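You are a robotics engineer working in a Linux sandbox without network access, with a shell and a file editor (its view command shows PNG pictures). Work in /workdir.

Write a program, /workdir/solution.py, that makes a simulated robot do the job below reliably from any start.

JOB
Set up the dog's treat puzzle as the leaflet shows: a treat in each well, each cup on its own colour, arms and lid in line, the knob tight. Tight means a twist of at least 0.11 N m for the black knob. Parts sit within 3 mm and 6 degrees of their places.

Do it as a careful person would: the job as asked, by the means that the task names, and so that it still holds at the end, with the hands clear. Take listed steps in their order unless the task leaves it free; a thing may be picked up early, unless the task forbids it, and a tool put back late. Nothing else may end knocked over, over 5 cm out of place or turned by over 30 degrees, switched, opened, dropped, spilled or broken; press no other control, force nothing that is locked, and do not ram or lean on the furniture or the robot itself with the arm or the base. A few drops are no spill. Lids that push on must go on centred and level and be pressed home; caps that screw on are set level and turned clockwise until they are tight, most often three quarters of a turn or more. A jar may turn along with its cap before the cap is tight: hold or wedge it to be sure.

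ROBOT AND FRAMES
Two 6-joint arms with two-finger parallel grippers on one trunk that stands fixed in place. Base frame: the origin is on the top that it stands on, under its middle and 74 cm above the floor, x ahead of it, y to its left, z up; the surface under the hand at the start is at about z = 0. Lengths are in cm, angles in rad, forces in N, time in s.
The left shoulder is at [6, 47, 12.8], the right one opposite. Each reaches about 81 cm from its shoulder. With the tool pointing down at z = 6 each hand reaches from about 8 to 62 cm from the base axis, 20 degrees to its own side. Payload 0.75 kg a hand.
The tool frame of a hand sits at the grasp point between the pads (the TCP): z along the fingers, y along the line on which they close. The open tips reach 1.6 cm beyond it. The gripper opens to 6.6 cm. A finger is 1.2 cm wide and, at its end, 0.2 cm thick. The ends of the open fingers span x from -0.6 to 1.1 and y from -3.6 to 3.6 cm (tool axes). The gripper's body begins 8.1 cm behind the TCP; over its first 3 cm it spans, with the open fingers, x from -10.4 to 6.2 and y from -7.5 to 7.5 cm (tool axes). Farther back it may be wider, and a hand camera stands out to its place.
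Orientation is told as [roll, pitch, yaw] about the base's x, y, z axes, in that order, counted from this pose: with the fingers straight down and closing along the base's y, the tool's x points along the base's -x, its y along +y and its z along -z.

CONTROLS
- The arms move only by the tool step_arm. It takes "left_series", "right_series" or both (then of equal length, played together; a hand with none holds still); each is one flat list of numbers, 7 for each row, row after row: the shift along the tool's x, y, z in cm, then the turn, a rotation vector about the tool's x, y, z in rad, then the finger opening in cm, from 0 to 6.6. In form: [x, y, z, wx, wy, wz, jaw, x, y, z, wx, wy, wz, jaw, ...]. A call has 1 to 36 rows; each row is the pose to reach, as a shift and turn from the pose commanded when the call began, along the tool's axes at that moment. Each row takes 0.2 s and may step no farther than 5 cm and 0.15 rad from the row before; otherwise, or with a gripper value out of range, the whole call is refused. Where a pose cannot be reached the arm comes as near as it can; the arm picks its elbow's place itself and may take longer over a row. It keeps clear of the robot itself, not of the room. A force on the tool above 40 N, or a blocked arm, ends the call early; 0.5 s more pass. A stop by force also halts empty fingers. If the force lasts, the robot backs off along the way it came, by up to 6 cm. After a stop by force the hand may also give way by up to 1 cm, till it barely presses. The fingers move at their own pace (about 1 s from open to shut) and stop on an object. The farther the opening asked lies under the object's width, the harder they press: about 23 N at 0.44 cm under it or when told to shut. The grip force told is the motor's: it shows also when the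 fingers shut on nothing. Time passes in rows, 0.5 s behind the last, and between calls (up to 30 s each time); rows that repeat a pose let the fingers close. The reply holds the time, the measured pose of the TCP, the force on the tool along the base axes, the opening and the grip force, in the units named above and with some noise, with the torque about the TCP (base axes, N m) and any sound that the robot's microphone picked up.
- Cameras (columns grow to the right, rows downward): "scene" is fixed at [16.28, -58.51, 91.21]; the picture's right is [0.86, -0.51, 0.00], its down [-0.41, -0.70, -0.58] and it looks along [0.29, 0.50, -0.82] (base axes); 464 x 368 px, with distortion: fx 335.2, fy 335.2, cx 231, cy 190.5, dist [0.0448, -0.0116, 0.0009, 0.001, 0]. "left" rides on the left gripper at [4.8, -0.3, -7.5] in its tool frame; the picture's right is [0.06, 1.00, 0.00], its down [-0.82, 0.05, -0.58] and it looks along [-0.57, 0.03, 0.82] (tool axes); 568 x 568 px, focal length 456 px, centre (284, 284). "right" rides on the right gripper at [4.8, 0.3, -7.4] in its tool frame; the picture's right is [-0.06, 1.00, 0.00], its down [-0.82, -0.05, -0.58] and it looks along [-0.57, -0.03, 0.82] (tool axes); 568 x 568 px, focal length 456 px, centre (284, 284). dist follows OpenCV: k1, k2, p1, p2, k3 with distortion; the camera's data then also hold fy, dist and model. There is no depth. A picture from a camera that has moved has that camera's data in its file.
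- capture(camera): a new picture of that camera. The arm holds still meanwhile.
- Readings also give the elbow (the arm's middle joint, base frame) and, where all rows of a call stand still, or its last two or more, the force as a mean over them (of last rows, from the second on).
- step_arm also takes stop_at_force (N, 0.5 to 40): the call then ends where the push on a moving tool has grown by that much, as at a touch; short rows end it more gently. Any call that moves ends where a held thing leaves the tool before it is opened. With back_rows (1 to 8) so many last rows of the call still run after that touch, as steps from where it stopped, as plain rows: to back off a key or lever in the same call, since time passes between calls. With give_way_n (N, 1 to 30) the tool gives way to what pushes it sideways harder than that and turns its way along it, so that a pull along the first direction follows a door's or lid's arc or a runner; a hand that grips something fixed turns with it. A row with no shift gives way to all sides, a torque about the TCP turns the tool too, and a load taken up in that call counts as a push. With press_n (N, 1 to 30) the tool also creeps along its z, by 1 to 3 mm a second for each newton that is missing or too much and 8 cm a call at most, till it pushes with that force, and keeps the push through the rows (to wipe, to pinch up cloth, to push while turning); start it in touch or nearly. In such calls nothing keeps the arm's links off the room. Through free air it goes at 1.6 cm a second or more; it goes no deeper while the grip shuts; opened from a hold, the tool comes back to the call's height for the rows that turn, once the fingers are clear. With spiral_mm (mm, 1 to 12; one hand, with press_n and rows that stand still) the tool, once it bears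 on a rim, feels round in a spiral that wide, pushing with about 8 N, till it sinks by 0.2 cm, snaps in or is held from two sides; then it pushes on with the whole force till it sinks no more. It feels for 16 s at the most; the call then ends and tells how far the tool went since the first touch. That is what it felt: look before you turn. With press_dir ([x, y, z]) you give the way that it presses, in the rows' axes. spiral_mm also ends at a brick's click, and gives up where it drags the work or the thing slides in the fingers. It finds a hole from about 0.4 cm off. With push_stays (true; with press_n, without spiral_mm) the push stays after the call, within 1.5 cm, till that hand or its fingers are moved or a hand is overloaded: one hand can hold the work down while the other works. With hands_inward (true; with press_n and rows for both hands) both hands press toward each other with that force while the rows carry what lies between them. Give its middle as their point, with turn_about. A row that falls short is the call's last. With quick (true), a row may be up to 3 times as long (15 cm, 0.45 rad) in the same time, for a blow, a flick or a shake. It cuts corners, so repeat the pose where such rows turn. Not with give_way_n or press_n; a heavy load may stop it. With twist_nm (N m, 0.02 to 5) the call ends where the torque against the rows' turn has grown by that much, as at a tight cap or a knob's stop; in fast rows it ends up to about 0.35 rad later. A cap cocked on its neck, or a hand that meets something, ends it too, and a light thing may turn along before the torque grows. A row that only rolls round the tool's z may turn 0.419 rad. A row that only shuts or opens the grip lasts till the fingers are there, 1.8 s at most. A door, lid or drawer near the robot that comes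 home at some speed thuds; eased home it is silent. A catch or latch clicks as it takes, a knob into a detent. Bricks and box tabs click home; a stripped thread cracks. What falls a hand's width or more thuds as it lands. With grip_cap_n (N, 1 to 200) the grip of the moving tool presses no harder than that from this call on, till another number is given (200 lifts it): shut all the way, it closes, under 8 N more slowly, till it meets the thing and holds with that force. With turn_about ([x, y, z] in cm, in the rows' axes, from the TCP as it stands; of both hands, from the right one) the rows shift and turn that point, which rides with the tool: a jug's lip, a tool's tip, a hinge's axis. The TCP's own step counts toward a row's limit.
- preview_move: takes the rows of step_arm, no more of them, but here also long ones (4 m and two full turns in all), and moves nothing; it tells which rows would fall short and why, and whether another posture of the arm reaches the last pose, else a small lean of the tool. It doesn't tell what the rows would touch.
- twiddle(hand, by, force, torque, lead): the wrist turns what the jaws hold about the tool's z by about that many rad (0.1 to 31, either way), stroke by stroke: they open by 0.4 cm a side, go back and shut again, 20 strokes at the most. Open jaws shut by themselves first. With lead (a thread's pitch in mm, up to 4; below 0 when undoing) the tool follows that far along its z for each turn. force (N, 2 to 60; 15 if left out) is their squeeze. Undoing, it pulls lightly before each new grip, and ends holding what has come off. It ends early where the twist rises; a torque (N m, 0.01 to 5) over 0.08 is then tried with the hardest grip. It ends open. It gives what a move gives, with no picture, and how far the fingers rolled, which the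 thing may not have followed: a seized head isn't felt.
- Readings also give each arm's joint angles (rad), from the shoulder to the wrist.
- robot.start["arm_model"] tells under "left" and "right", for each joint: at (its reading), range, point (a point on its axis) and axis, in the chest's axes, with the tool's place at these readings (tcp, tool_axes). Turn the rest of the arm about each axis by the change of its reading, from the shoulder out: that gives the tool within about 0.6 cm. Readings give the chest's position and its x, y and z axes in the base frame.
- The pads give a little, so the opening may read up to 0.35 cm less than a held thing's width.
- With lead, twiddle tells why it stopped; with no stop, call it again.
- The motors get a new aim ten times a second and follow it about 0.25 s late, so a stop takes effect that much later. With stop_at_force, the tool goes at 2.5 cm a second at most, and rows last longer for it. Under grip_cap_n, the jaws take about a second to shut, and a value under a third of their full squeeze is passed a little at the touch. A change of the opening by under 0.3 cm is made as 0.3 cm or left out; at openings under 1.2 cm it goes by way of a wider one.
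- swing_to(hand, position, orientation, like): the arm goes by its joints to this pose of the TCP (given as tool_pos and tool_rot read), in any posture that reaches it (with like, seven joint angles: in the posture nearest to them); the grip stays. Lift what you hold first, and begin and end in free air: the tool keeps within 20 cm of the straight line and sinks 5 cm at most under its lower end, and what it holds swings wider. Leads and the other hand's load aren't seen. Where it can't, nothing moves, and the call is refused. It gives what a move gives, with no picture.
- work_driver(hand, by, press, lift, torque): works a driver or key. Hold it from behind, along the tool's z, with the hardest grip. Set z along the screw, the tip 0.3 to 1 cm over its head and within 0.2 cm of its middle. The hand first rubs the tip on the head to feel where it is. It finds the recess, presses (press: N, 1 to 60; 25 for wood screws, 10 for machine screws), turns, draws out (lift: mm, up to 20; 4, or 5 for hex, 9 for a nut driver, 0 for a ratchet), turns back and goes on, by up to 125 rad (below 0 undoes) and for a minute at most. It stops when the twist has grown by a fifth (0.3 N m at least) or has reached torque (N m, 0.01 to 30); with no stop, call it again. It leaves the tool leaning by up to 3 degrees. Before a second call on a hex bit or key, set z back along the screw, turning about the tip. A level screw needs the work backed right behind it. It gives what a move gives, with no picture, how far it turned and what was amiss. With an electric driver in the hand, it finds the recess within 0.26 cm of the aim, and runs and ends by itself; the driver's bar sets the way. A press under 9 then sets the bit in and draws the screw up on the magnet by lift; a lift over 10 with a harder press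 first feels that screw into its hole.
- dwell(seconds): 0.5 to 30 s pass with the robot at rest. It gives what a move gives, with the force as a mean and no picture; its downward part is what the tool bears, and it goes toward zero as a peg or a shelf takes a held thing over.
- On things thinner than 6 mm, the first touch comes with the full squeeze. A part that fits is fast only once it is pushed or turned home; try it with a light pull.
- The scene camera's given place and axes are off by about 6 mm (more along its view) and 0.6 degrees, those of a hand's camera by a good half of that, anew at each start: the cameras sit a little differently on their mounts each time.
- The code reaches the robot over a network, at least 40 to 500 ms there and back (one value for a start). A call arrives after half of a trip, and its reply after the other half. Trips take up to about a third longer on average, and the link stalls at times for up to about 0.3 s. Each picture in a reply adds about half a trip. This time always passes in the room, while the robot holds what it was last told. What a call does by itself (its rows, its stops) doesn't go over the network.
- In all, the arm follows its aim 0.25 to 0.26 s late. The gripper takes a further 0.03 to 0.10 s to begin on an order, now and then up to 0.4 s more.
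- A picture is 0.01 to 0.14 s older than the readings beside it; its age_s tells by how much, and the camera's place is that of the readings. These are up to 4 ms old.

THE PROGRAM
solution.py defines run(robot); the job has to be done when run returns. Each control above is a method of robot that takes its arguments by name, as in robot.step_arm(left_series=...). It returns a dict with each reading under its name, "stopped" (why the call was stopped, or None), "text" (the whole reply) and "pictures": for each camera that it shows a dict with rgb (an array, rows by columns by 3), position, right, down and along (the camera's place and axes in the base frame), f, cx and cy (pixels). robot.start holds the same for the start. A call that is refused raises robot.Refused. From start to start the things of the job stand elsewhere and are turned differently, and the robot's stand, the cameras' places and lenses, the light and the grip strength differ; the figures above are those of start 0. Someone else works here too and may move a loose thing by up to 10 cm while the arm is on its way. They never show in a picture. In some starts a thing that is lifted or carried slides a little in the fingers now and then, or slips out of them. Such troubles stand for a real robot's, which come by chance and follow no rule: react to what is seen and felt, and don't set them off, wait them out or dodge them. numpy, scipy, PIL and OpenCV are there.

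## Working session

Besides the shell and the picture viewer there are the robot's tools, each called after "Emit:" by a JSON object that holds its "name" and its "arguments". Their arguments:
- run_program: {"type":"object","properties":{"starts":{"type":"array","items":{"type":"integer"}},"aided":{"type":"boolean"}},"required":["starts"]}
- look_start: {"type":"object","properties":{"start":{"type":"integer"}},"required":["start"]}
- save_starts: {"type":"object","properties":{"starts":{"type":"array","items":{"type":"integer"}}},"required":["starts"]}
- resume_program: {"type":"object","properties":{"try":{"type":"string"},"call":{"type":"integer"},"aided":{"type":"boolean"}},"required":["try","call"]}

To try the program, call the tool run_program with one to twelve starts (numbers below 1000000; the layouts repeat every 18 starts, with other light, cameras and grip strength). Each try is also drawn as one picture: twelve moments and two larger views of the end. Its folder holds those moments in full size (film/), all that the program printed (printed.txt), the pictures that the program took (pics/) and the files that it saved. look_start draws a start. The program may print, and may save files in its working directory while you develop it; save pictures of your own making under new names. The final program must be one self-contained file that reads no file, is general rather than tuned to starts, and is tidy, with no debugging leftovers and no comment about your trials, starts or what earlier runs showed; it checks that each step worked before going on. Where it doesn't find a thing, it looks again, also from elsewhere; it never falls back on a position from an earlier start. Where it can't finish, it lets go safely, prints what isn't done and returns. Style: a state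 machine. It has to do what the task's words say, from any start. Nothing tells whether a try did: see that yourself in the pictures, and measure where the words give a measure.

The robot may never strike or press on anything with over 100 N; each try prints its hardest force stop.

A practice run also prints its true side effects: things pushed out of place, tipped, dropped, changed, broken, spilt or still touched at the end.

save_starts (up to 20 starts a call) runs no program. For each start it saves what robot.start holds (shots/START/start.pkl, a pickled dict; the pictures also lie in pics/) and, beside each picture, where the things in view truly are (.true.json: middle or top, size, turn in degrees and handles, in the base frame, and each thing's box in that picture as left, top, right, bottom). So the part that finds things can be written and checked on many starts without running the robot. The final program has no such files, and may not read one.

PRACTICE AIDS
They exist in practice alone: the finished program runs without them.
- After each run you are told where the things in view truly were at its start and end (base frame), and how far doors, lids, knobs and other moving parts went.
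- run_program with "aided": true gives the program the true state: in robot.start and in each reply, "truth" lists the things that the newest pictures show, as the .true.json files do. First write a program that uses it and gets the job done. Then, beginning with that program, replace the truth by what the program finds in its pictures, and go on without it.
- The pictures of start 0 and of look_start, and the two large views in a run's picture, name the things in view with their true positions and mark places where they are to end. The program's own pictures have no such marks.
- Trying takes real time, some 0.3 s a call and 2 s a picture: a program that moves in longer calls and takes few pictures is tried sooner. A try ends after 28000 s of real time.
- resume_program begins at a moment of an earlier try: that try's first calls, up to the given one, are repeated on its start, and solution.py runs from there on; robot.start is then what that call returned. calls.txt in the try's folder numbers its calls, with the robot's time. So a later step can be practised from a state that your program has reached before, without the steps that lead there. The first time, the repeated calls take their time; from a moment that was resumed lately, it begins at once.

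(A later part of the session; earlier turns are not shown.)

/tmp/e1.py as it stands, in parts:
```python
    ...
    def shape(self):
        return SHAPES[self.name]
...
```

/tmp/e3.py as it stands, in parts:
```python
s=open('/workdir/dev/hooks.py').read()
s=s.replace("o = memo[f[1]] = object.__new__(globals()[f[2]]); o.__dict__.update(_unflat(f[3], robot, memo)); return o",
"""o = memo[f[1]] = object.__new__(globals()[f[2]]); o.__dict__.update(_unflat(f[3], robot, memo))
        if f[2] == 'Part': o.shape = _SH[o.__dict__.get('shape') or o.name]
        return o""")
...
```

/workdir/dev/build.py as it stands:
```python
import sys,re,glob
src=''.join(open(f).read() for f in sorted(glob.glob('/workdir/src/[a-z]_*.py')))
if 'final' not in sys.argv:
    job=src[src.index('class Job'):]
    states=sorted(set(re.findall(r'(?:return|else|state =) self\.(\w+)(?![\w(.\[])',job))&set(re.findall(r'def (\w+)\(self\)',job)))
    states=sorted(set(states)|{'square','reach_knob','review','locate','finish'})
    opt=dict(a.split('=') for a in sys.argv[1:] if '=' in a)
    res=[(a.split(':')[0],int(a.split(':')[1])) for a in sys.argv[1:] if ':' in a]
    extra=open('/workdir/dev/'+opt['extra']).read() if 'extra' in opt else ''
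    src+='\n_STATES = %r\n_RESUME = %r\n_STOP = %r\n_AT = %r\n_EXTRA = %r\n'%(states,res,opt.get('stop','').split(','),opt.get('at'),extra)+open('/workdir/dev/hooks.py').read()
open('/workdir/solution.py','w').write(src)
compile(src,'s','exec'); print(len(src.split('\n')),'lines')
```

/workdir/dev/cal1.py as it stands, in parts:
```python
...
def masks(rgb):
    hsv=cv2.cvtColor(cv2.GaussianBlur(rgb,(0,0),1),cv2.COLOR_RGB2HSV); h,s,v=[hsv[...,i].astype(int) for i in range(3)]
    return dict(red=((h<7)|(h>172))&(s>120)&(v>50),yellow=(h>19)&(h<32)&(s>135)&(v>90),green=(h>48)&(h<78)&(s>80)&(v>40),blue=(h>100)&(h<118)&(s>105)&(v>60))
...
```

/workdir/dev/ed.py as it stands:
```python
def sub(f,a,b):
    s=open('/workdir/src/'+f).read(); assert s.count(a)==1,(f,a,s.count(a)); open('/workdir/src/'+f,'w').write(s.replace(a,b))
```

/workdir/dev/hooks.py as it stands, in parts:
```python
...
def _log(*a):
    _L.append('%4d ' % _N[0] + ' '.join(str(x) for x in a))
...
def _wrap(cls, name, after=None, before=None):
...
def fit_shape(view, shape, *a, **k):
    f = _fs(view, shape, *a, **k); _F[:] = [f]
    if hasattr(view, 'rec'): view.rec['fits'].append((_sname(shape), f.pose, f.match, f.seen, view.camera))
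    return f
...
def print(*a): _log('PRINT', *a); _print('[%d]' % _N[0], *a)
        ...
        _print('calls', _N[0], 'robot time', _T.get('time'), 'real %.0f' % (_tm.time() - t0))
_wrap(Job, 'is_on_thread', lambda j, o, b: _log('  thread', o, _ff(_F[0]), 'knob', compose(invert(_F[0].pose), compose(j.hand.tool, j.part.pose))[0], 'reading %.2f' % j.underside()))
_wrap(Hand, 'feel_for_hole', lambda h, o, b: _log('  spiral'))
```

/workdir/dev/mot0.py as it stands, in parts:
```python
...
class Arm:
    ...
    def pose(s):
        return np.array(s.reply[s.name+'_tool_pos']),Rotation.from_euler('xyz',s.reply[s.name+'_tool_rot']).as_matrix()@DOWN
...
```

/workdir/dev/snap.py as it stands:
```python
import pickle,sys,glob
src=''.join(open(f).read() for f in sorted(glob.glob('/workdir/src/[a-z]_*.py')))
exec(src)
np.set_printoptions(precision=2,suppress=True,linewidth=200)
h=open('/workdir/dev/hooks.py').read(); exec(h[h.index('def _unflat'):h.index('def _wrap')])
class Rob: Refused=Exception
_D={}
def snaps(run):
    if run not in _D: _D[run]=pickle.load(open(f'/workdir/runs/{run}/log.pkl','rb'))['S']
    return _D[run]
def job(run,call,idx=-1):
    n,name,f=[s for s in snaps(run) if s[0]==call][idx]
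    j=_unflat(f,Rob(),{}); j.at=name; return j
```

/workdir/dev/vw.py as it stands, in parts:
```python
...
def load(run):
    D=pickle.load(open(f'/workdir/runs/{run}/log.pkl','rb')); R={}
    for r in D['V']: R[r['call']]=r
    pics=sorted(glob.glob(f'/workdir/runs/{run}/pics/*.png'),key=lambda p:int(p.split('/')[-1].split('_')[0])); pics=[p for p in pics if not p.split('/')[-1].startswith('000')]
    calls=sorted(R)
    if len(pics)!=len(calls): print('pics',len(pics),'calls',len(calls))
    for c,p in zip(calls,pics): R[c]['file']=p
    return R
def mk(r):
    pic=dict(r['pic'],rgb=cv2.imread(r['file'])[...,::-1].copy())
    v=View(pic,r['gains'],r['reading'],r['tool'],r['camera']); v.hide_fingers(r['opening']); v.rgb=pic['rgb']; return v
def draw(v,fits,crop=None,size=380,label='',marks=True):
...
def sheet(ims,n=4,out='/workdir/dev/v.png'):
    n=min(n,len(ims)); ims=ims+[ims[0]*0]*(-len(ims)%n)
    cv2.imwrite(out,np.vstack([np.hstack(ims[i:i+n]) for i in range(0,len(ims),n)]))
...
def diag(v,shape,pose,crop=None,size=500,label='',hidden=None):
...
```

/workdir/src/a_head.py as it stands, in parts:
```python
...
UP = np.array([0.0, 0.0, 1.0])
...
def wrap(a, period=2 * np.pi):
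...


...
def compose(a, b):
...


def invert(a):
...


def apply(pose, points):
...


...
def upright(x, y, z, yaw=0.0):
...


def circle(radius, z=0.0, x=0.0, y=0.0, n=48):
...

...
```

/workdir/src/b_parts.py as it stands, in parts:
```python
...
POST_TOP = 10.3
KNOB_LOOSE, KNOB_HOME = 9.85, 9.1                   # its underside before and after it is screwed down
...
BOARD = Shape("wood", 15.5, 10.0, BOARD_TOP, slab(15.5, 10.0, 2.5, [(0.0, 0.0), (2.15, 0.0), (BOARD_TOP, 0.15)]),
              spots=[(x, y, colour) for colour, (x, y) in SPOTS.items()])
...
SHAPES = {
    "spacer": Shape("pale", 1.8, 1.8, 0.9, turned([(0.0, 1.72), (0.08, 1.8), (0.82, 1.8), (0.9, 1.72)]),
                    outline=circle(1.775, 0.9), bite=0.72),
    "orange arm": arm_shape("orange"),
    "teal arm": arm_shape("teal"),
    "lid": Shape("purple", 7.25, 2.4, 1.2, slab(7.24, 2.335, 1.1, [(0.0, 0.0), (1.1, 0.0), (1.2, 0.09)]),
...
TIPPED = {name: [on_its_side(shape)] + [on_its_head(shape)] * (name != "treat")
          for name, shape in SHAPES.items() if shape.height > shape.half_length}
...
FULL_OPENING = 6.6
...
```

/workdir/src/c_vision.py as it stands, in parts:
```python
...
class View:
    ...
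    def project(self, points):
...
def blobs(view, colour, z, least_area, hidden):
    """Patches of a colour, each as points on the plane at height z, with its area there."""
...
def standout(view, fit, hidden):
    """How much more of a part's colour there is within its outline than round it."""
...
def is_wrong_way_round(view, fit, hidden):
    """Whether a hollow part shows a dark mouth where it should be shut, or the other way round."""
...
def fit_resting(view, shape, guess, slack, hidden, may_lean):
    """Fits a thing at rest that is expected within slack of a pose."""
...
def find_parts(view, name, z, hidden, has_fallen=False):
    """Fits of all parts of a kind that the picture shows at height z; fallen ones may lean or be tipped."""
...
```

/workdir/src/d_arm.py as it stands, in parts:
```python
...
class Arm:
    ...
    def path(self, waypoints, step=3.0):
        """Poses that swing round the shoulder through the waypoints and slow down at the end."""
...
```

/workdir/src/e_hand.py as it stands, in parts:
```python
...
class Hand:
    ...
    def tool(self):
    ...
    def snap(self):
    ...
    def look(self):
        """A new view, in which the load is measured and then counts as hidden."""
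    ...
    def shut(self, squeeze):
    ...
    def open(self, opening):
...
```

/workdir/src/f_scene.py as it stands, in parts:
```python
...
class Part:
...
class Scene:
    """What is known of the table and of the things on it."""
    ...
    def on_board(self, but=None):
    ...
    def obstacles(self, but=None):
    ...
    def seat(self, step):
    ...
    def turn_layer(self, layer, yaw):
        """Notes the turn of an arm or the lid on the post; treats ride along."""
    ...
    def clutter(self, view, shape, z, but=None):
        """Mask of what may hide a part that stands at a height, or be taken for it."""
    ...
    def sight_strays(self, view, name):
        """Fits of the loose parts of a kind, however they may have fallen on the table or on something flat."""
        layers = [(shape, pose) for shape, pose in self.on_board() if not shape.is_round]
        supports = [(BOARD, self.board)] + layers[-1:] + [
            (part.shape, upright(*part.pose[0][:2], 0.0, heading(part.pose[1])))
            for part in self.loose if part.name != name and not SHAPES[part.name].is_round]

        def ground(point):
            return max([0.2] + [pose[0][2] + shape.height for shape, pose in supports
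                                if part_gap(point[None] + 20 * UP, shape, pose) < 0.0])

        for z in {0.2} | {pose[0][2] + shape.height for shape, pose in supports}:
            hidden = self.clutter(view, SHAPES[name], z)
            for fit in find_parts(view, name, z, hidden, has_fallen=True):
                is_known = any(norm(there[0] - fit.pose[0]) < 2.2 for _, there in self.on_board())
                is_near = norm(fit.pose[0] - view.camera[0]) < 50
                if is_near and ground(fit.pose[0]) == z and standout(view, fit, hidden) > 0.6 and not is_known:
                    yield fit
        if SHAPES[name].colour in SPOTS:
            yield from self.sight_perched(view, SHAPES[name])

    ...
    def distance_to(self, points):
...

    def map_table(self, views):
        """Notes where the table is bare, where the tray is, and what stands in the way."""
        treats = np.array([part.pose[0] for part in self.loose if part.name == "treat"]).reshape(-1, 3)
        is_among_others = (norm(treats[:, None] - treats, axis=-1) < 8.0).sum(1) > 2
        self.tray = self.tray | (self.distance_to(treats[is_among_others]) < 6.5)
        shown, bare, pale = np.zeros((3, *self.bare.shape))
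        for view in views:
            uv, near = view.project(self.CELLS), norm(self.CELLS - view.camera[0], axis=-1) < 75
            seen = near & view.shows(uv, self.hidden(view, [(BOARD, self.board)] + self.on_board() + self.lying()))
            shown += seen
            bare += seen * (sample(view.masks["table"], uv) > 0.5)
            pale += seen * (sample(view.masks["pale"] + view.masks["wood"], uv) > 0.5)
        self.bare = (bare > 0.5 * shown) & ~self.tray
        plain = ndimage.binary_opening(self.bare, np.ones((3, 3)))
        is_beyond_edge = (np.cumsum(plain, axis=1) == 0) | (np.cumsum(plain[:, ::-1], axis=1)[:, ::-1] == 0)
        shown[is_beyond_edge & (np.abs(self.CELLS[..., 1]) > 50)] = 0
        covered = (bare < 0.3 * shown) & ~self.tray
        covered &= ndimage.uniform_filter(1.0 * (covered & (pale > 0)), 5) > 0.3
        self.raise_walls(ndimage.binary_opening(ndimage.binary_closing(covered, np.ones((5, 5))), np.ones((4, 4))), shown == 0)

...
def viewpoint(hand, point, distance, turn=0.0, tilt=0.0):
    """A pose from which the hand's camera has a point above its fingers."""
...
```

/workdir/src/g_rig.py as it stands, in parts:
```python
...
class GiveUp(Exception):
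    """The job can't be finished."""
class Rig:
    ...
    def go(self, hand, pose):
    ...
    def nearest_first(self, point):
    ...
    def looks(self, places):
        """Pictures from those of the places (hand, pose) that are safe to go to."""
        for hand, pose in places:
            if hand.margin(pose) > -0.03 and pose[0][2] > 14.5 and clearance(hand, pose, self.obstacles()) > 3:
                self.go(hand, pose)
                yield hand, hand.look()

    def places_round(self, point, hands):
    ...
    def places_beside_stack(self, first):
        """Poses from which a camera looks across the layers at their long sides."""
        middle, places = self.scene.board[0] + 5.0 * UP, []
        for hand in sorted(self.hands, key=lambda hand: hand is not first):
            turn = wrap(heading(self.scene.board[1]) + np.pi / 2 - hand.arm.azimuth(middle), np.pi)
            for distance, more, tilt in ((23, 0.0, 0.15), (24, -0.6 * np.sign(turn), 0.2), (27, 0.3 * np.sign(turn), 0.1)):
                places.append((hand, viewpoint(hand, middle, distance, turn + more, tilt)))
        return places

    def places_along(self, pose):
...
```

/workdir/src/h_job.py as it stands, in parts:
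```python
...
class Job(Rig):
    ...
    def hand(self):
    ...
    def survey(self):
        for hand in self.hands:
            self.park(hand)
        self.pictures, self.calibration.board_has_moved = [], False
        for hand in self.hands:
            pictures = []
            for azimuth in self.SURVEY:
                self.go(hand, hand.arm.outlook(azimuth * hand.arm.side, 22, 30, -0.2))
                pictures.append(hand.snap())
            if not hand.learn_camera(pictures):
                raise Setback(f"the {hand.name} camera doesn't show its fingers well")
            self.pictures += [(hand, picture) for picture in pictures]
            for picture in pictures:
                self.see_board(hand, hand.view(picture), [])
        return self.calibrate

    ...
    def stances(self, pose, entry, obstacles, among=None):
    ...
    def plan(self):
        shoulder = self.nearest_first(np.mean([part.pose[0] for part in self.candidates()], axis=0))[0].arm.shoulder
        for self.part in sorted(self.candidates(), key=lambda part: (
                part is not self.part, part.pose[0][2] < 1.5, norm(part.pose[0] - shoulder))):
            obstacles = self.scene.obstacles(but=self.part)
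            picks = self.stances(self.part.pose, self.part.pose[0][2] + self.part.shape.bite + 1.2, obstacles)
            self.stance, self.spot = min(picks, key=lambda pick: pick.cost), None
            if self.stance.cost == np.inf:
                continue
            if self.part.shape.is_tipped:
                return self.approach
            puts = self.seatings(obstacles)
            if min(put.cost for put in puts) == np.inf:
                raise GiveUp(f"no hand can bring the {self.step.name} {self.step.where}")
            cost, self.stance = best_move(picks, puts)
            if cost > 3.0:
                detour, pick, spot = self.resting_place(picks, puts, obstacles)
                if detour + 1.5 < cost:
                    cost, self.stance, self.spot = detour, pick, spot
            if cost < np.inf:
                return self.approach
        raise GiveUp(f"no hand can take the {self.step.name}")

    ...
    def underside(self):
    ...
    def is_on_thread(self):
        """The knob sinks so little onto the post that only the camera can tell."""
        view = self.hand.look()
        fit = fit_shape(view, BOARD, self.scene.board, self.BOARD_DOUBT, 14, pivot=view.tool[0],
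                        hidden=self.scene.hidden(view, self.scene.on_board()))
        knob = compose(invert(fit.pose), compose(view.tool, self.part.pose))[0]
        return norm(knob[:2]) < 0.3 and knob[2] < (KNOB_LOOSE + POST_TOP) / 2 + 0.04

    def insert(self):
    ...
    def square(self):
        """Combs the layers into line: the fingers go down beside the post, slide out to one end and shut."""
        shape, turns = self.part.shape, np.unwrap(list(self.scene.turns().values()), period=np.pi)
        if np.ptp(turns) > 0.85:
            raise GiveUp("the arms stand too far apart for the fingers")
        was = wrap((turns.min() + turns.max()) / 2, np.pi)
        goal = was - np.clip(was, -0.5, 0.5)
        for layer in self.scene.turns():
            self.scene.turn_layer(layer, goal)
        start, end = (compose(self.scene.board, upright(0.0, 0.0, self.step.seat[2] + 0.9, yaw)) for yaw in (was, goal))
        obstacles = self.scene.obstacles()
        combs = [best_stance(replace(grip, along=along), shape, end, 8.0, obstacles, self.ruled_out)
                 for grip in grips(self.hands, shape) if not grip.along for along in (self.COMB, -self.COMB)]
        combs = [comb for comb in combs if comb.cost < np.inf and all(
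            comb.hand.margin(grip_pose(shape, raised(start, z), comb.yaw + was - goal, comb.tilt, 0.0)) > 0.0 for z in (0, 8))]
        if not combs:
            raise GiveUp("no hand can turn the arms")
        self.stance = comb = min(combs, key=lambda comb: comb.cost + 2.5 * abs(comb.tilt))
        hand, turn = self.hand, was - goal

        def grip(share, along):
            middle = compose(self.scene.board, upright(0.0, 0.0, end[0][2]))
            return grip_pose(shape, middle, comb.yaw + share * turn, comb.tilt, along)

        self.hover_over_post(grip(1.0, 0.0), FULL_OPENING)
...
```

View /workdir/dev/v.png

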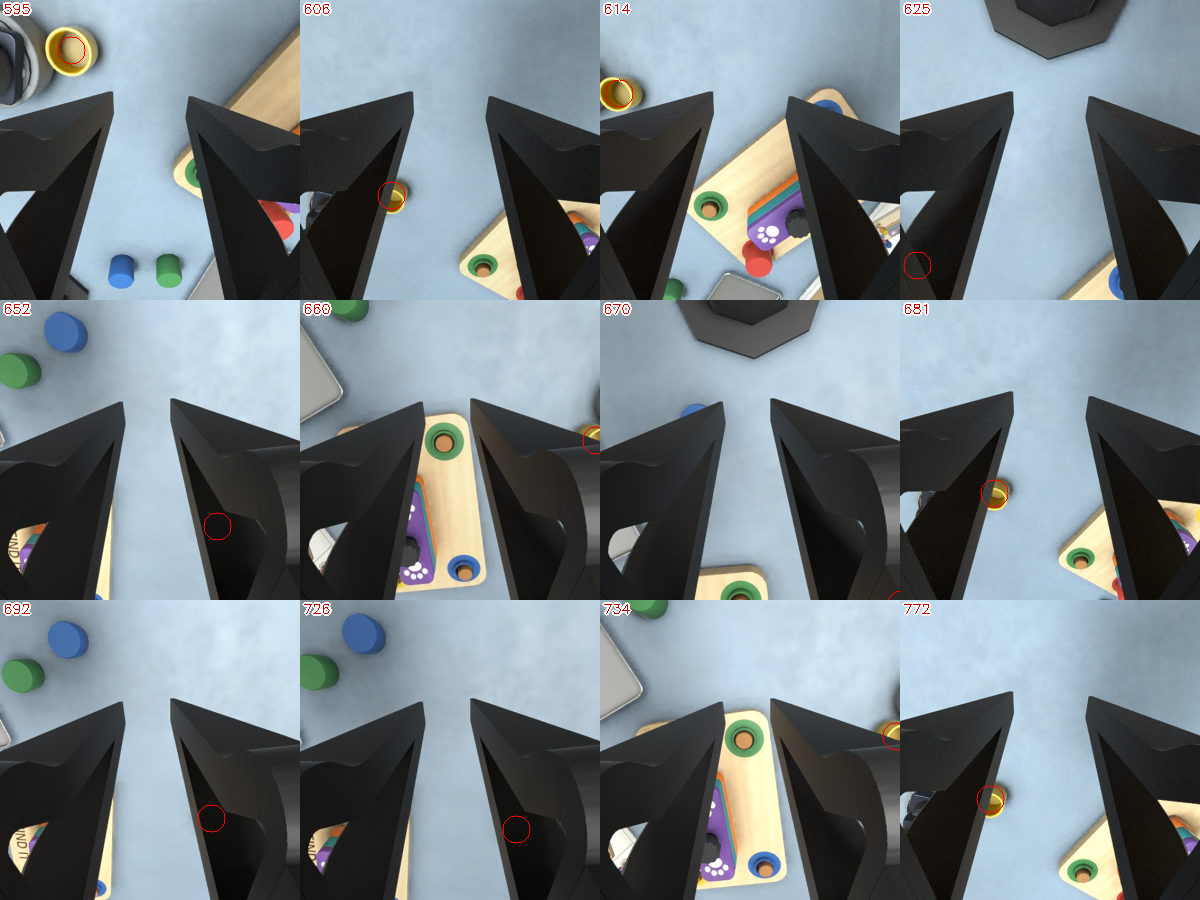

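```bash
cd /workdir && cat > dev/t1.py <<'EOF'
import sys; sys.path.insert(0,'/workdir/dev')
from vw import load,mk,diag,sheet,draw
exec(open('/workdir/dev/snap.py').read())
R=load('031_start103'); j=job('031_start103',590)
ims=[]
for c in (595,614):
    v=mk(R[c]); name='yellow cup'
    hidden=j.scene.clutter(v,SHAPES[name],0.2)
    print(c,[(a,rim.mean(0)) for rim,a in blobs(v,'yellow',2.5,3,hidden)])
    for f in find_parts(v,name,0.2,hidden,True): print('fit',f.pose[0],f.match,f.seen,f.shape.is_tipped,standout(v,f,hidden))
    sh=TIPPED[name][1]
    f=fit_resting(v,sh,upright(7.4,2.8,0.2),1.0,hidden,False); print(f.pose[0],f.match,f.seen,standout(v,f,hidden), is_wrong_way_round(v,f,hidden))
    u=v.project(f.pose[0]+2*UP).astype(int); crop=(max(0,u[0]-80),max(0,u[1]-80),160)
    ims.append(diag(v,sh,f.pose,crop,400))
    m=(v.masks['yellow']*255).astype(np.uint8)[crop[1]:crop[1]+160,crop[0]:crop[0]+160]; ims.append(cv2.resize(np.dstack([m]*3),(400,400)))
sheet(ims,4)
EOF
python3 dev/t1.py
```

```text
595 [(18.267782263550014, array([7.23, 2.66], dtype=float32))]
fit [7.63 2.86 0.08] 0.8958333333333334 1.0 True 0.5043808029292532
[7.63 2.86 0.08] 0.8958333333333334 1.0 0.5043808029292532 False
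614 [(12.088486815185782, array([7.4 , 3.19], dtype=float32))]
[7.71 2.9  0.16] 0.8409090909090909 0.4583333333333333 0.683233361896601 False
```

View /workdir/dev/v.png

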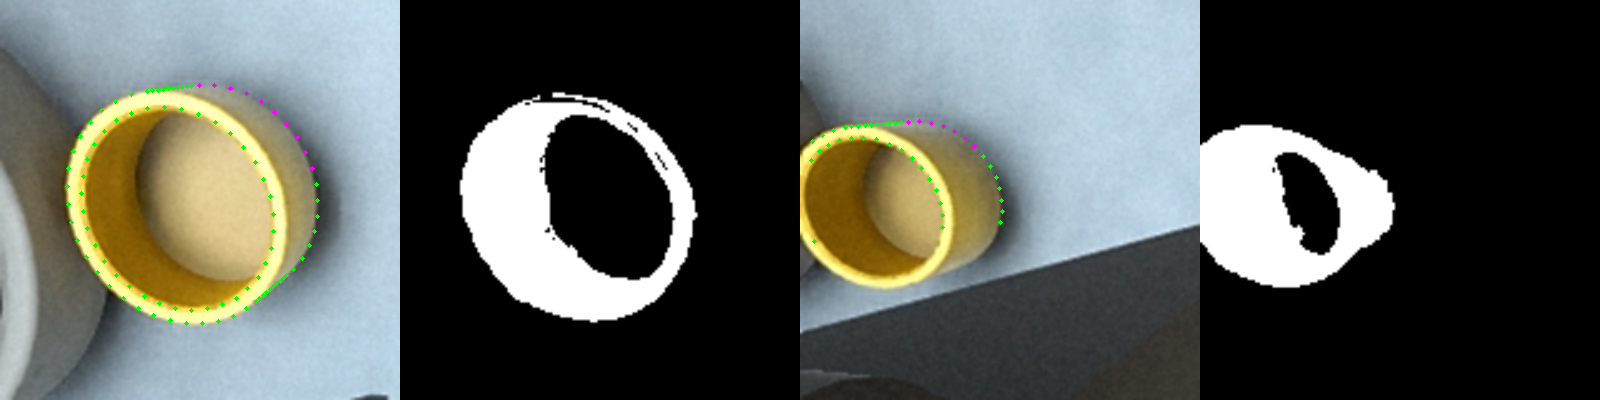

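```bash
cd /workdir && ls runs/031_start103 runs/031_start103/film | head -40; cat > dev/t1.py <<'EOF'
import sys; sys.path.insert(0,'/workdir/dev')
from vw import *
ims=[]
for run in ('031_start103','031_start107'):
    R=load(run); n=0
    for c in R:
        r=R[c]; p=np.array([0,0,8.])
        q=(p-r['camera'][0])@r['camera'][1]; uv=q[:2]/q[2]*456+284
        if q[2]>0 and (uv>20).all() and uv[0]<548 and uv[1]<280 and n<4:
            v=mk(r); im=draw(v,[],None,400,run[-3:]+' '+str(c)); n+=1
            for z in (0,5,10,15,20):
                for u in v.project(circle(5,z)): cv2.circle(im,tuple((u*400/568).astype(int).tolist()),1,(0,0,255) if z%10==0 else (0,255,0),-1)
            ims.append(im)
im=cv2.imread('/workdir/start0/pics/000_scene.png'); ims.append(cv2.resize(im,(400,400)))
sheet(ims,4)
EOF
python3 dev/t1.py
```

```text
runs/031_start103:
calls.txt
film
film.png
log.pkl
log.txt
pics
printed.txt
solution.py

runs/031_start103/film:
00_0s.png
01_54s.png
02_95s.png
03_156s.png
04_256s.png
05_354s.png
06_551s.png
07_724s.png
08_895s.png
09_1103s.png
10_1292s.png
11_1540s.png
```

View /workdir/dev/v.png

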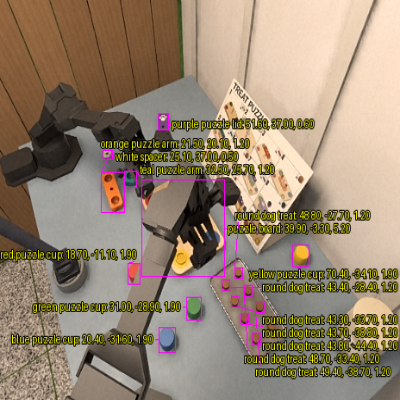

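```bash
cd /workdir && cat > dev/t1.py <<'EOF'
import sys; sys.path.insert(0,'/workdir/dev')
from vw import *
import json
d=json.load(open('/workdir/start0/pics/000_scene.json')); print(d)
im=cv2.imread('/workdir/start0/pics/000_scene.png'); print(im.shape)
f=cv2.imread('/workdir/runs/031_start103/film/11_1540s.png'); print(f.shape)
g=cv2.imread('/workdir/runs/031_start103/film.png'); print(g.shape)
R=load('031_start103'); ims=[]
for c in (595,606,681):
    v=mk(R[c]); im=draw(v,[],None,500,str(c))
    for z in (0,4,8):
        for u in v.project(circle(5,z)): cv2.circle(im,tuple((u*500/568).astype(int).tolist()),1,(0,0,255) if z%8==0 else (0,255,0),-1)
    ims.append(im)
ims.append(cv2.resize(f,(500,500)))
sheet(ims,4)
EOF
python3 dev/t1.py
```

```text
{'position': [16.28, -58.51, 91.21], 'right': [0.8614, -0.5079, 0.0], 'down': [-0.4142, -0.7025, -0.5787], 'along': [0.2939, 0.4985, -0.8155], 'f': 335.2, 'cx': 231.0, 'cy': 190.5, 'fy': 335.2, 'dist': [0.0448, -0.0116, 0.0009, 0.001, 0], 'model': 'radial', 'age_s': 0.092}
(368, 464, 3)
(400, 640, 3)
(1000, 1280, 3)
```

View /workdir/dev/v.png

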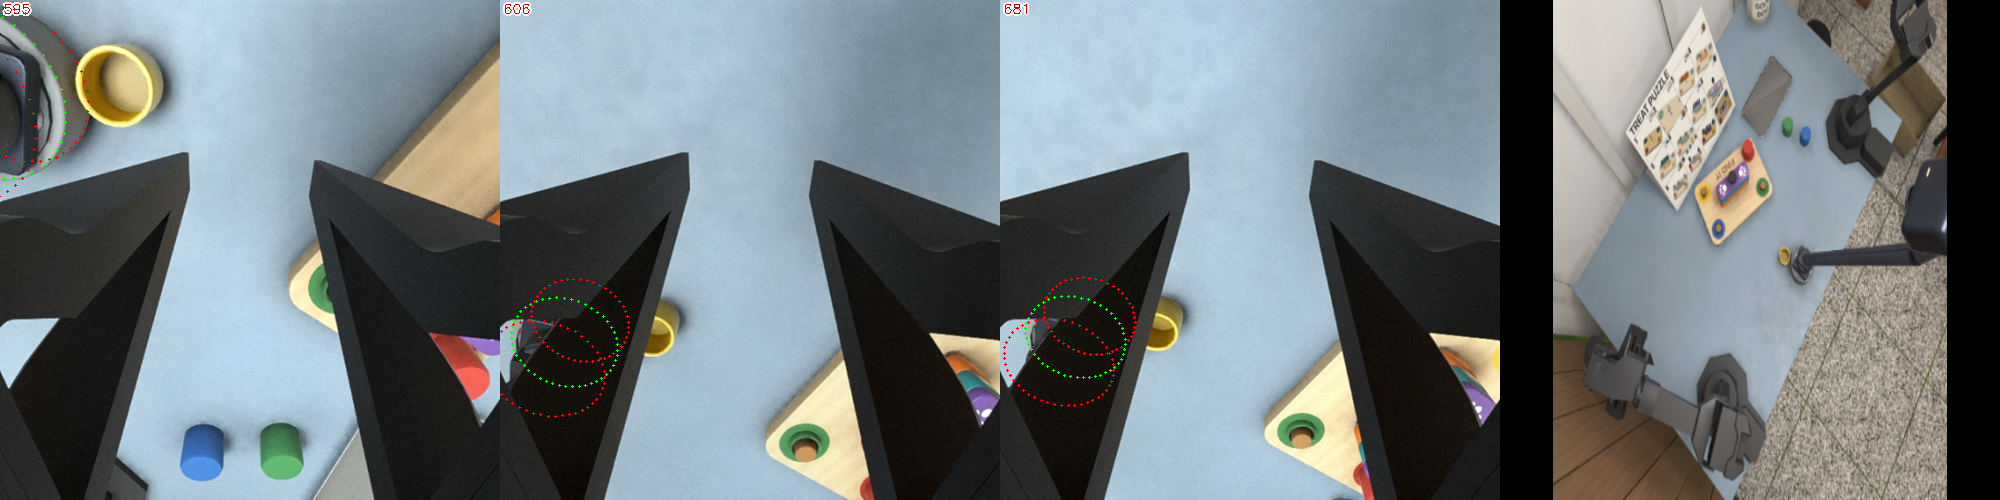

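```bash
cd /workdir && cat > dev/t1.py <<'EOF'
exec(open('/workdir/dev/snap.py').read())
j=job('031_start103',590)
sh=TIPPED['yellow cup'][1]
w0=j.scene.walls[len(Scene.ROBOT):]
for rad in (5,3.5,2.5):
    ROB=np.vstack([circle(radius, z, x, y, 24) for x, y, radius, lo, top in ((0,0,5,2,6),(0, 0, rad, 8,40), (4, 47, 7,2, 14), (4, -47, 7,2, 14)) for z in range(lo, top, 3)])
    j.scene.walls=np.vstack([ROB,w0])
    for p in ((7.6,2.9),(8.2,0),(5,6.3),(10,3),(2,8),(12,0)):
        j.part=Part('yellow cup',upright(*p,0.1),sh)
        picks=j.stances(j.part.pose,0.1+sh.bite+1.2,j.scene.obstacles())
        b=min(picks,key=lambda s:s.cost); print(rad,p,b.hand.name,'tilt',b.tilt,'yaw %.2f cost %.2f'%(b.yaw,b.cost))
EOF
python3 dev/t1.py
```

```text
5 (7.6, 2.9) right tilt -0.6 yaw 6.51 cost 0.62
5 (8.2, 0) left tilt -0.6 yaw 0.05 cost 0.63
5 (5, 6.3) left tilt -0.6 yaw 0.76 cost 0.93
5 (10, 3) left tilt -0.6 yaw -0.43 cost 0.29
5 (2, 8) left tilt -0.6 yaw 1.21 cost 0.95
5 (12, 0) left tilt -0.45 yaw -0.66 cost 0.43
3.5 (7.6, 2.9) right tilt -0.6 yaw 6.51 cost 0.43
3.5 (8.2, 0) right tilt -0.6 yaw 6.24 cost 0.47
3.5 (5, 6.3) left tilt -0.6 yaw 0.76 cost 0.74
3.5 (10, 3) left tilt -0.6 yaw -0.43 cost 0.28
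3.5 (2, 8) left tilt -0.6 yaw 1.21 cost 0.80
3.5 (12, 0) right tilt -0.45 yaw 6.94 cost 0.35
2.5 (7.6, 2.9) right tilt -0.6 yaw 6.51 cost 0.43
2.5 (8.2, 0) right tilt -0.6 yaw 6.24 cost 0.47
2.5 (5, 6.3) left tilt -0.6 yaw 0.76 cost 0.74
2.5 (10, 3) left tilt -0.6 yaw -0.43 cost 0.28
2.5 (2, 8) left tilt -0.6 yaw 1.21 cost 0.80
2.5 (12, 0) right tilt -0.45 yaw 6.94 cost 0.35
```

```bash
cd /workdir && cat > dev/e1.py <<'EOF'
from ed import sub
sub('g_rig.py','''> 3:
                self.go(hand, pose)
''','''> 3:
                hand.jaw = 0.0 if hand.load else FULL_OPENING
                self.go(hand, pose)
''')
sub('h_job.py','''            pictures = []
            for azimuth''','''            pictures, hand.jaw = [], FULL_OPENING
            for azimuth''')
sub('f_scene.py','''                if is_near and ground(fit.pose[0]) == z and standout(view, fit, hidden) > 0.6 and not is_known:
''','''                is_glossy = fit.shape.is_tipped and fit.shape.holes         # the floor of a cup on its head
                is_distinct = standout(view, fit, hidden) > (0.35 if is_glossy else 0.6)
                if is_near and is_distinct and ground(fit.pose[0]) == z and not is_known:
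''')
sub('g_rig.py','''                places.append((hand, viewpoint(hand, middle, distance, turn + more, tilt)))
        return places
''','''                places.append((hand, viewpoint(hand, middle, distance, turn + more, tilt)))
        return places + self.places_round(middle, self.nearest_first(middle))
''')
sub('h_job.py','''        """Combs the layers into line: the fingers go down beside the post, slide out to one end and shut."""
        shape, turns = self.part.shape, np.unwrap(list(self.scene.turns().values()), period=np.pi)
        if np.ptp(turns) > 0.85:
            raise GiveUp("the arms stand too far apart for the fingers")
        was = wrap((turns.min() + turns.max()) / 2, np.pi)
        goal = was - np.clip(was, -0.5, 0.5)
        for layer in self.scene.turns():
            self.scene.turn_layer(layer, goal)
        start, end = (compose(self.scene.board, upright(0.0, 0.0, self.step.seat[2] + 0.9, yaw)) for yaw in (was, goal))
''','''        """Combs the layers into line: the fingers go down beside the post, slide out to one end and shut.

        Layers that stand right across a lower one are first turned towards that.
        """
        layers = list(self.scene.turns())
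        turns = np.unwrap([0.0, *self.scene.turns().values()], period=np.pi)
        while np.ptp(turns[1:]) > 0.85:
            layers, turns = layers[1:], turns[1:]
        was = (turns[1:].min() + turns[1:].max()) / 2
        goal = was + np.clip(wrap(turns[0] - was, np.pi), -0.5, 0.5)
        for layer in layers:
            self.scene.turn_layer(layer, goal)
        shape = SHAPES[layers[0].name]
        level = layers[0].seat[2] + shape.bite - 0.45 * shape.height
        start, end = (compose(self.scene.board, upright(0.0, 0.0, level, yaw)) for yaw in (was, goal))
''')
sub('h_job.py','''            middle = compose(self.scene.board, upright(0.0, 0.0, end[0][2]))
''','''            middle = compose(self.scene.board, upright(0.0, 0.0, level))
''')
sub('h_job.py','''        """The knob sinks so little onto the post that only the camera can tell."""
        view = self.hand.look()
        fit = fit_shape(view, BOARD, self.scene.board, self.BOARD_DOUBT, 14, pivot=view.tool[0],
                        hidden=self.scene.hidden(view, self.scene.on_board()))
        knob = compose(invert(fit.pose), compose(view.tool, self.part.pose))[0]
        return norm(knob[:2]) < 0.3 and knob[2] < (KNOB_LOOSE + POST_TOP) / 2 + 0.04
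''','''        """The knob sinks only a little onto the post, so it is measured anew in the fingers."""
        self.hand.look()
        knob = apply(invert(self.scene.board), apply(self.hand.tool, self.part.pose[0]))
        return norm(knob[:2]) < 0.28 and knob[2] < (KNOB_LOOSE + POST_TOP) / 2
''')
sub('h_job.py','''                part is not self.part, part.pose[0][2] < 1.5, norm(part.pose[0] - shoulder))):''',
'''                part is not self.part, part.pose[0][2] < 1.5, not self.scene.is_in_tray(part), norm(part.pose[0] - shoulder))):''')
sub('f_scene.py','''    def map_table(self, views):''','''    def is_in_tray(self, part):
        return self.distance_to([part.pose[0]])[self.tray].min(initial=99.0) < 1.0

    def map_table(self, views):''')
s=open('/workdir/dev/hooks.py').read()
a=s.index("_wrap(Job, 'is_on_thread'"); b=s.index('\n',a)
s=s[:a]+"_wrap(Job, 'is_on_thread', lambda j, o, b: _log('  thread', o, 'knob', apply(invert(j.scene.board), apply(j.hand.tool, j.part.pose[0])), 'reading %.2f' % j.underside()))"+s[b:]
open('/workdir/dev/hooks.py','w').write(s)
EOF
cd dev && python3 e1.py && cd .. && grep -h "thread" runs/031_*/log.txt | cut -c1-200; grep -n "SEE_STACK\|SQUARE\|PRINT" runs/031_start114/log.txt | head; grep -n "SEE_STACK\|REVIEW\|PRINT" runs/031_start107/log.txt | head
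```

```text
 282   thread True seen 0.01 match 0.67 tw [-0.01 -0.02  0.01] [-0.  0. -0.] knob [ 0.02 -0.04  9.86] reading 9.87
 277   thread True seen 0.19 match 1.00 tw [ 0.06  0.02 -0.  ] [-0.2  0.2 -0.1] knob [ 0.08 -0.03  9.9 ] reading 9.90
 264   thread True seen 0.22 match 1.00 tw [-0.09 -0.04  0.02] [ 0.1 -0.1 -0.1] knob [0.1  0.01 9.94] reading 9.96
 280   thread True seen 0.11 match 1.00 tw [ 0.02 -0.01  0.01] [-0.1  0.1 -0.1] knob [ 0.02 -0.02  9.91] reading 9.91
 291   thread True seen 0.02 match 1.00 tw [-0.03 -0.01 -0.01] [-0.   0.   0.1] knob [ 0.07 -0.09  9.76] reading 9.75
 288   thread True seen 0.06 match 1.00 tw [0.03 0.03 0.01] [ 0.   0.1 -0. ] knob [-0.04  0.07  9.97] reading 9.98
 277   thread True seen 0.16 match 1.00 tw [0.04 0.05 0.02] [-0.  -0.   0.1] knob [0.08 0.04 9.95] reading 9.98
 282   thread True seen 0.02 match 1.00 tw [-0.03 -0.04  0.02] [-0.  0. -0.] knob [ 0.02 -0.1   9.93] reading 9.95
 285   thread True seen 0.17 match 1.00 tw [ 0.02 -0.    0.02] [0.1 0.  0.1] knob [-0.1   0.11  9.99] reading 10.01
 306   thread True seen 0.00 match 0.00 tw [0. 0. 0.] [0. 0. 0.] knob [ 0.02 -0.04  9.87] reading 9.87
 270   thread True seen 0.18 match 1.00 tw [0.05 0.   0.04] [-0.   0.1 -0. ] knob [-0.07  0.04  9.91] reading 9.94
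 269   thread True seen 0.06 match 1.00 tw [-0.02  0.01  0.  ] [-0.2  0.  -0. ] knob [0.01 0.05 9.93] reading 9.93
487: 364 SEE_STACK  
493: 366 SQUARE orange arm on the post 
494: 366 PRINT the arms stand too far apart for the fingers
523: 412 SQUARE orange arm on the post 
524: 412 PRINT the arms stand too far apart for the fingers
553: 457 SQUARE orange arm on the post 
554: 457 PRINT the arms stand too far apart for the fingers
555: 458 PRINT Not done: treat in the red well; treat in the yellow well; treat in the blue well; treat in the green well; red cup on its colour; yellow cup on its colour; blue cup on its colour; green cup on its colour
471: 349 SEE_STACK  
472: 349 PRINT the arms and the lid can't be made out
647: 449 SEE_STACK  
648: 449 PRINT the arms and the lid can't be made out
744: 508 SEE_STACK  
745: 508 PRINT the arms and the lid can't be made out
838: 565 REVIEW  
859: 576 SEE_STACK  
860: 576 PRINT the arms and the lid can't be made out
863: 578 REVIEW  
```

```bash
cd /workdir && cat > dev/e1.py <<'EOF'
from ed import sub
sub('g_rig.py','''                hand.jaw = 0.0 if hand.load else FULL_OPENING
''','''                if not hand.load:
                    hand.jaw = FULL_OPENING
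''')
sub('h_job.py','''knob[2] < (KNOB_LOOSE + POST_TOP) / 2
''','''knob[2] < POST_TOP - 0.18
''')
EOF
cd dev && python3 e1.py && cd .. && python3 dev/build.py 031_start114:366 031_start103:590 031_start107:565 stop=locate; sed -n 485,494p runs/031_start114/log.txt | cut -c1-150
```

```text
2249 lines
 362     felt 0.23
 363   jaw (5.4,) 5.36 calls 1 tips 10.45
 364 SEE_STACK  
 366   board left OK seen 0.29 match 0.98 tw [-0.11 -0.04 -0.02] [-0.1 -0.2  0.1] slack 0.012 strain 2 [37.3   3.65] 80.5
 366   inspect lid seen 0.77 match 0.99 off [-0.07  0.02  0.07] yaw -86.9 +-0.1
 366   inspect teal arm seen 0.55 match 0.99 off [0.01 0.02 0.03] yaw -7.2 +-0.1
 366   inspect orange arm seen 0.15 match 1.00 off [-0.01  0.02  0.04] yaw -6.6 +-0.1
 366 NEXT_STEP  
 366 SQUARE orange arm on the post 
 366 PRINT the arms stand too far apart for the fingers
```

Emit:
{"name": "resume_program", "arguments": {"try": "031_start114", "call": 366}}

```text
start 114: the program ran to its end; ended at 716 s after 84 calls; force stops 0; side effects: none; picture: runs/032_start114/film.png
truly, at the start (base frame, cm): puzzle board middle [36.6, 3.8, 5.2], turned 80.0 degrees; red puzzle cup middle [30.5, -45.0, 1.9], turned 157.0 degrees; yellow puzzle cup middle [25.5, -19.9, 1.9], turned -167.0 degrees; blue puzzle cup middle [16.2, -36.5, 1.9], turned -93.0 degrees; white spacer middle [26.6, 43.4, 0.5], turned 173.0 degrees; orange puzzle arm middle [47.8, 33.5, 1.2], turned -92.0 degrees; teal puzzle arm middle [31.0, 29.1, 1.2], turned -37.0 degrees; round dog treat middle [43.0, -20.6, 1.2], turned -96.0 degrees; round dog treat middle [42.2, -25.8, 1.2], turned -96.0 degrees; round dog treat middle [41.8, -30.9, 1.2], turned -96.0 degrees; round dog treat middle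 [41.0, -36.4, 1.2], turned -96.0 degrees; round dog treat middle [48.6, -20.7, 1.2], turned -96.0 degrees; round dog treat middle [47.5, -26.4, 1.2], turned -96.0 degrees; round dog treat middle [47.5, -31.7, 1.2], turned -96.0 degrees; round dog treat middle [46.9, -37.3, 1.2], turned -96.0 degrees; black knob middle [42.9, 54.6, 1.4], turned 59.0 degrees
truly, at the end (base frame, cm): puzzle board middle [36.6, 3.8, 5.2], turned 80.0 degrees; red puzzle cup middle [30.5, -45.0, 1.9], turned 157.0 degrees; yellow puzzle cup middle [25.5, -19.9, 1.9], turned -167.0 degrees; blue puzzle cup middle [16.2, -36.5, 1.9], turned -93.0 degrees; green puzzle cup middle [13.0, -23.3, 1.9], turned -173.0 degrees; orange puzzle arm middle [36.5, 3.8, 4.4], turned -100.0 degrees; teal puzzle arm middle [36.5, 3.8, 6.7], turned -100.0 degrees; purple puzzle lid middle [36.5, 3.8, 8.4], turned 77.0 degrees; round dog treat middle [43.0, -20.6, 1.2], turned -96.0 degrees; black knob middle [36.6, 3.8, 10.5], turned -17.0 degrees; leaflet middle [66.4, 7.7, 13.3], turned -90.0 degrees; steel treat tray middle [44.8, -28.7, 0.5], turned -96.0 degrees
resumed 031_start114 366 start_afresh d 0.33
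stop
calls 450 robot time 716.2 real 251
```

```bash
cd /workdir && grep -v "nudge\|board left\|board right" runs/032_start114/log.txt | cut -c1-170 | head -90
```

```text
 366 START_AFRESH  
 368 SURVEY  
 378   camera left True [0.93 1.01 1.05] [ 0.11 -0.05 -0.23]
 389   camera right True [0.98 1.01 1.01] [ 0.23 -0.38  0.06]
 389 CALIBRATE  
 412 TAKE_STOCK  
 412   stock [('red cup', [31.2, -45.2, -0.0]), ('green cup', [13.8, -23.3, -0.1]), ('yellow cup', [26.3, -20.0, -0.0]), ('treat', [48.3, -31.8, 0.4]), ('blue cup', [17.0
 412 NEXT_STEP  
 412 SQUARE orange arm on the post 
 415   settle n=1 [ 0.   -0.09  0.2 ] bias [ 2. -4. -4. -3.  3.  0.]
 419   settle n=2 [ 0.03 -0.02  0.04] bias [-1. -4. -1. -1.  2.  0.]
 420   jaw (6.0,) 4.77 calls 1 tips 8.47
 421   jaw (6.6,) 6.58 calls 1 tips 8.50
 422 SEE_STACK  
 424   inspect lid seen 0.71 match 0.99 off [-0.02  0.04  0.1 ] yaw -59.5 +-0.1
 424   inspect teal arm seen 0.49 match 0.97 off [0.01 0.02 0.03] yaw -7.0 +-0.1
 424   inspect orange arm seen 0.12 match 1.00 off [ 0.04 -0.    0.01] yaw -6.4 +-0.3
 426   inspect lid seen 0.62 match 0.95 off [0.02 0.03 0.15] yaw -59.3 +-0.1
 426   inspect teal arm seen 0.48 match 0.91 off [ 0.09 -0.03  0.05] yaw -7.2 +-0.1
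 426   inspect orange arm seen 0.15 match 1.00 off [ 0.09 -0.04  0.02] yaw -6.6 +-0.2
 426 NEXT_STEP  
 426 SQUARE orange arm on the post 
 430   settle n=1 [-0.03  0.04 -0.34] bias [-0. -2.  4.  1. -3. -2.]
 432   settle n=0 [ 0.09 -0.03  0.16] bias [ 0. -1. -5.  1.  5.  3.]
 433   jaw (6.0,) 4.77 calls 1 tips 8.36
 434   jaw (6.6,) 6.58 calls 1 tips 8.38
 435 SEE_STACK  
 438   inspect lid seen 0.64 match 0.99 off [-0.02  0.16  0.09] yaw -29.3 +-0.1
 438   inspect teal arm seen 0.27 match 0.99 off [0.04 0.03 0.03] yaw -5.2 +-0.1
 438   inspect orange arm seen 0.16 match 1.00 off [0.05 0.02 0.01] yaw -4.8 +-0.2
 438 NEXT_STEP  
 438 SQUARE orange arm on the post 
 442   settle n=1 [-0.03 -0.06 -0.12] bias [ 2. -9.  7. -0. -2. -1.]
 445   settle n=1 [-0.03 -0.09  0.08] bias [ 2. -5.  2.  1. -1.  1.]
 446   jaw (6.0,) 4.77 calls 1 tips 4.38
 447   jaw (6.6,) 6.58 calls 1 tips 4.38
 448 SEE_STACK  
 450   inspect lid seen 0.55 match 0.96 off [-0.03  0.13  0.09] yaw -2.7 +-0.1
 450   inspect teal arm seen 0.24 match 1.00 off [0.06 0.03 0.04] yaw -0.1 +-0.1
 450   inspect orange arm seen 0.24 match 0.98 off [-0.    0.05  0.03] yaw -0.0 +-0.1
 450 NEXT_STEP  
```

```bash
cd /workdir && cp solution.py /tmp/keep.py && printf 'def run(robot):\n    robot.dwell(seconds=0.5)\n' > solution.py
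```

```text
(no output)
```

Emit:
{"name": "resume_program", "arguments": {"try": "031_start114", "call": 366}}

```text
start 114: the program ran to its end; ended at 555 s after 1 calls; force stops 0; side effects: none; picture: runs/033_start114/film.png
truly, at the start (base frame, cm): puzzle board middle [36.6, 3.8, 5.2], turned 80.0 degrees; red puzzle cup middle [30.5, -45.0, 1.9], turned 157.0 degrees; yellow puzzle cup middle [25.5, -19.9, 1.9], turned -167.0 degrees; blue puzzle cup middle [16.2, -36.5, 1.9], turned -93.0 degrees; white spacer middle [26.6, 43.4, 0.5], turned 173.0 degrees; orange puzzle arm middle [47.8, 33.5, 1.2], turned -92.0 degrees; teal puzzle arm middle [31.0, 29.1, 1.2], turned -37.0 degrees; round dog treat middle [43.0, -20.6, 1.2], turned -96.0 degrees; round dog treat middle [42.2, -25.8, 1.2], turned -96.0 degrees; round dog treat middle [41.8, -30.9, 1.2], turned -96.0 degrees; round dog treat middle [41.0, -36.4, 1.2], turned -96.0 degrees; round dog treat middle [48.6, -20.7, 1.2], turned -96.0 degrees; round dog treat middle [47.5, -26.4, 1.2], turned -96.0 degrees; round dog treat middle [47.5, -31.7, 1.2], turned -96.0 degrees; round dog treat middle [46.9, -37.3, 1.2], turned -96.0 degrees; black knob middle [42.9, 54.6, 1.4], turned 59.0 degrees
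truly, at the end (base frame, cm): puzzle board middle [36.6, 3.8, 5.2], turned 80.0 degrees; red puzzle cup middle [30.5, -45.0, 1.9], turned 157.0 degrees; yellow puzzle cup middle [25.5, -19.9, 1.9], turned -167.0 degrees; blue puzzle cup middle [16.2, -36.5, 1.9], turned -93.0 degrees; green puzzle cup middle [13.0, -23.3, 1.9], turned -173.0 degrees; orange puzzle arm middle [36.5, 3.8, 4.4], turned -106.0 degrees; teal puzzle arm middle [36.6, 3.8, 6.7], turned -107.0 degrees; purple puzzle lid middle [36.6, 3.7, 8.4], turned -7.0 degrees; round dog treat middle [43.0, -20.6, 1.2], turned -96.0 degrees; round dog treat middle [35.3, -1.0, 6.8], turned -82.0 degrees; round dog treat middle [37.7, 8.3, 6.8], turned -43.0 degrees; black knob middle [36.6, 3.8, 10.5], turned -17.0 degrees; leaflet middle [66.4, 7.7, 13.3], turned -90.0 degrees; steel treat tray middle [44.8, -28.7, 0.5], turned -96.0 degrees
```

```bash
cd /workdir && python3 dev/build.py 031_start103:590
```

```text
2249 lines
```

Emit:
{"name": "resume_program", "arguments": {"try": "031_start103", "call": 590}}

```text
start 103: the program ran to its end; ended at 1292 s after 168 calls; force stops 0; side effects: none; picture: runs/034_start103/film.png
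truly, at the start (base frame, cm): puzzle board middle [36.8, 1.0, 5.2], turned 69.0 degrees; red puzzle cup middle [21.2, -42.3, 1.9], turned 91.0 degrees; yellow puzzle cup middle [11.5, -30.8, 1.9], turned 113.0 degrees; blue puzzle cup middle [20.8, -32.2, 1.9], turned -178.0 degrees; green puzzle cup middle [29.0, -29.7, 1.9], turned -70.0 degrees; white spacer middle [40.6, 23.7, 0.5], turned -66.0 degrees; orange puzzle arm middle [13.8, 26.0, 1.2], turned 54.0 degrees; teal puzzle arm middle [37.8, 35.5, 1.2], turned 33.0 degrees; purple puzzle lid middle [26.4, 54.9, 0.6], turned -177.0 degrees; round dog treat middle [40.5, -24.6, 1.2], turned -90.0 degrees; round dog treat middle [40.2, -29.8, 1.2], turned -90.0 degrees; round dog treat middle [40.2, -34.9, 1.2], turned -90.0 degrees; round dog treat middle [40.0, -40.6, 1.2], turned -90.0 degrees; round dog treat middle [46.0, -24.1, 1.2], turned -90.0 degrees; round dog treat middle [45.5, -29.9, 1.2], turned -90.0 degrees; round dog treat middle [46.0, -35.2, 1.2], turned -90.0 degrees
truly, at the end (base frame, cm): puzzle board middle [36.7, 1.1, 5.2], turned 70.0 degrees; red puzzle cup middle [38.6, -11.8, 4.2], turned 151.0 degrees; yellow puzzle cup middle [46.5, 9.9, 4.2], turned 139.0 degrees; blue puzzle cup middle [34.9, 14.1, 4.2], turned -118.0 degrees; green puzzle cup middle [26.9, -7.4, 4.2], turned -45.0 degrees; orange puzzle arm middle [36.7, 1.2, 4.4], turned 70.0 degrees; teal puzzle arm middle [36.7, 1.1, 6.7], turned -110.0 degrees; purple puzzle lid middle [36.7, 1.1, 8.4], turned 70.0 degrees; black knob middle [36.7, 1.1, 10.5], turned -156.0 degrees; steel treat tray middle [43.0, -32.5, 0.5], turned -90.0 degrees; dog treat tin middle [65.0, -54.0, 6.5], turned -115.0 degrees
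resumed 031_start103 590 locate d 0.38
[758] The puzzle is set up.
calls 758 robot time 1292.2 real 341
```

```bash
cd /workdir && python3 dev/build.py
```

```text
2249 lines
```

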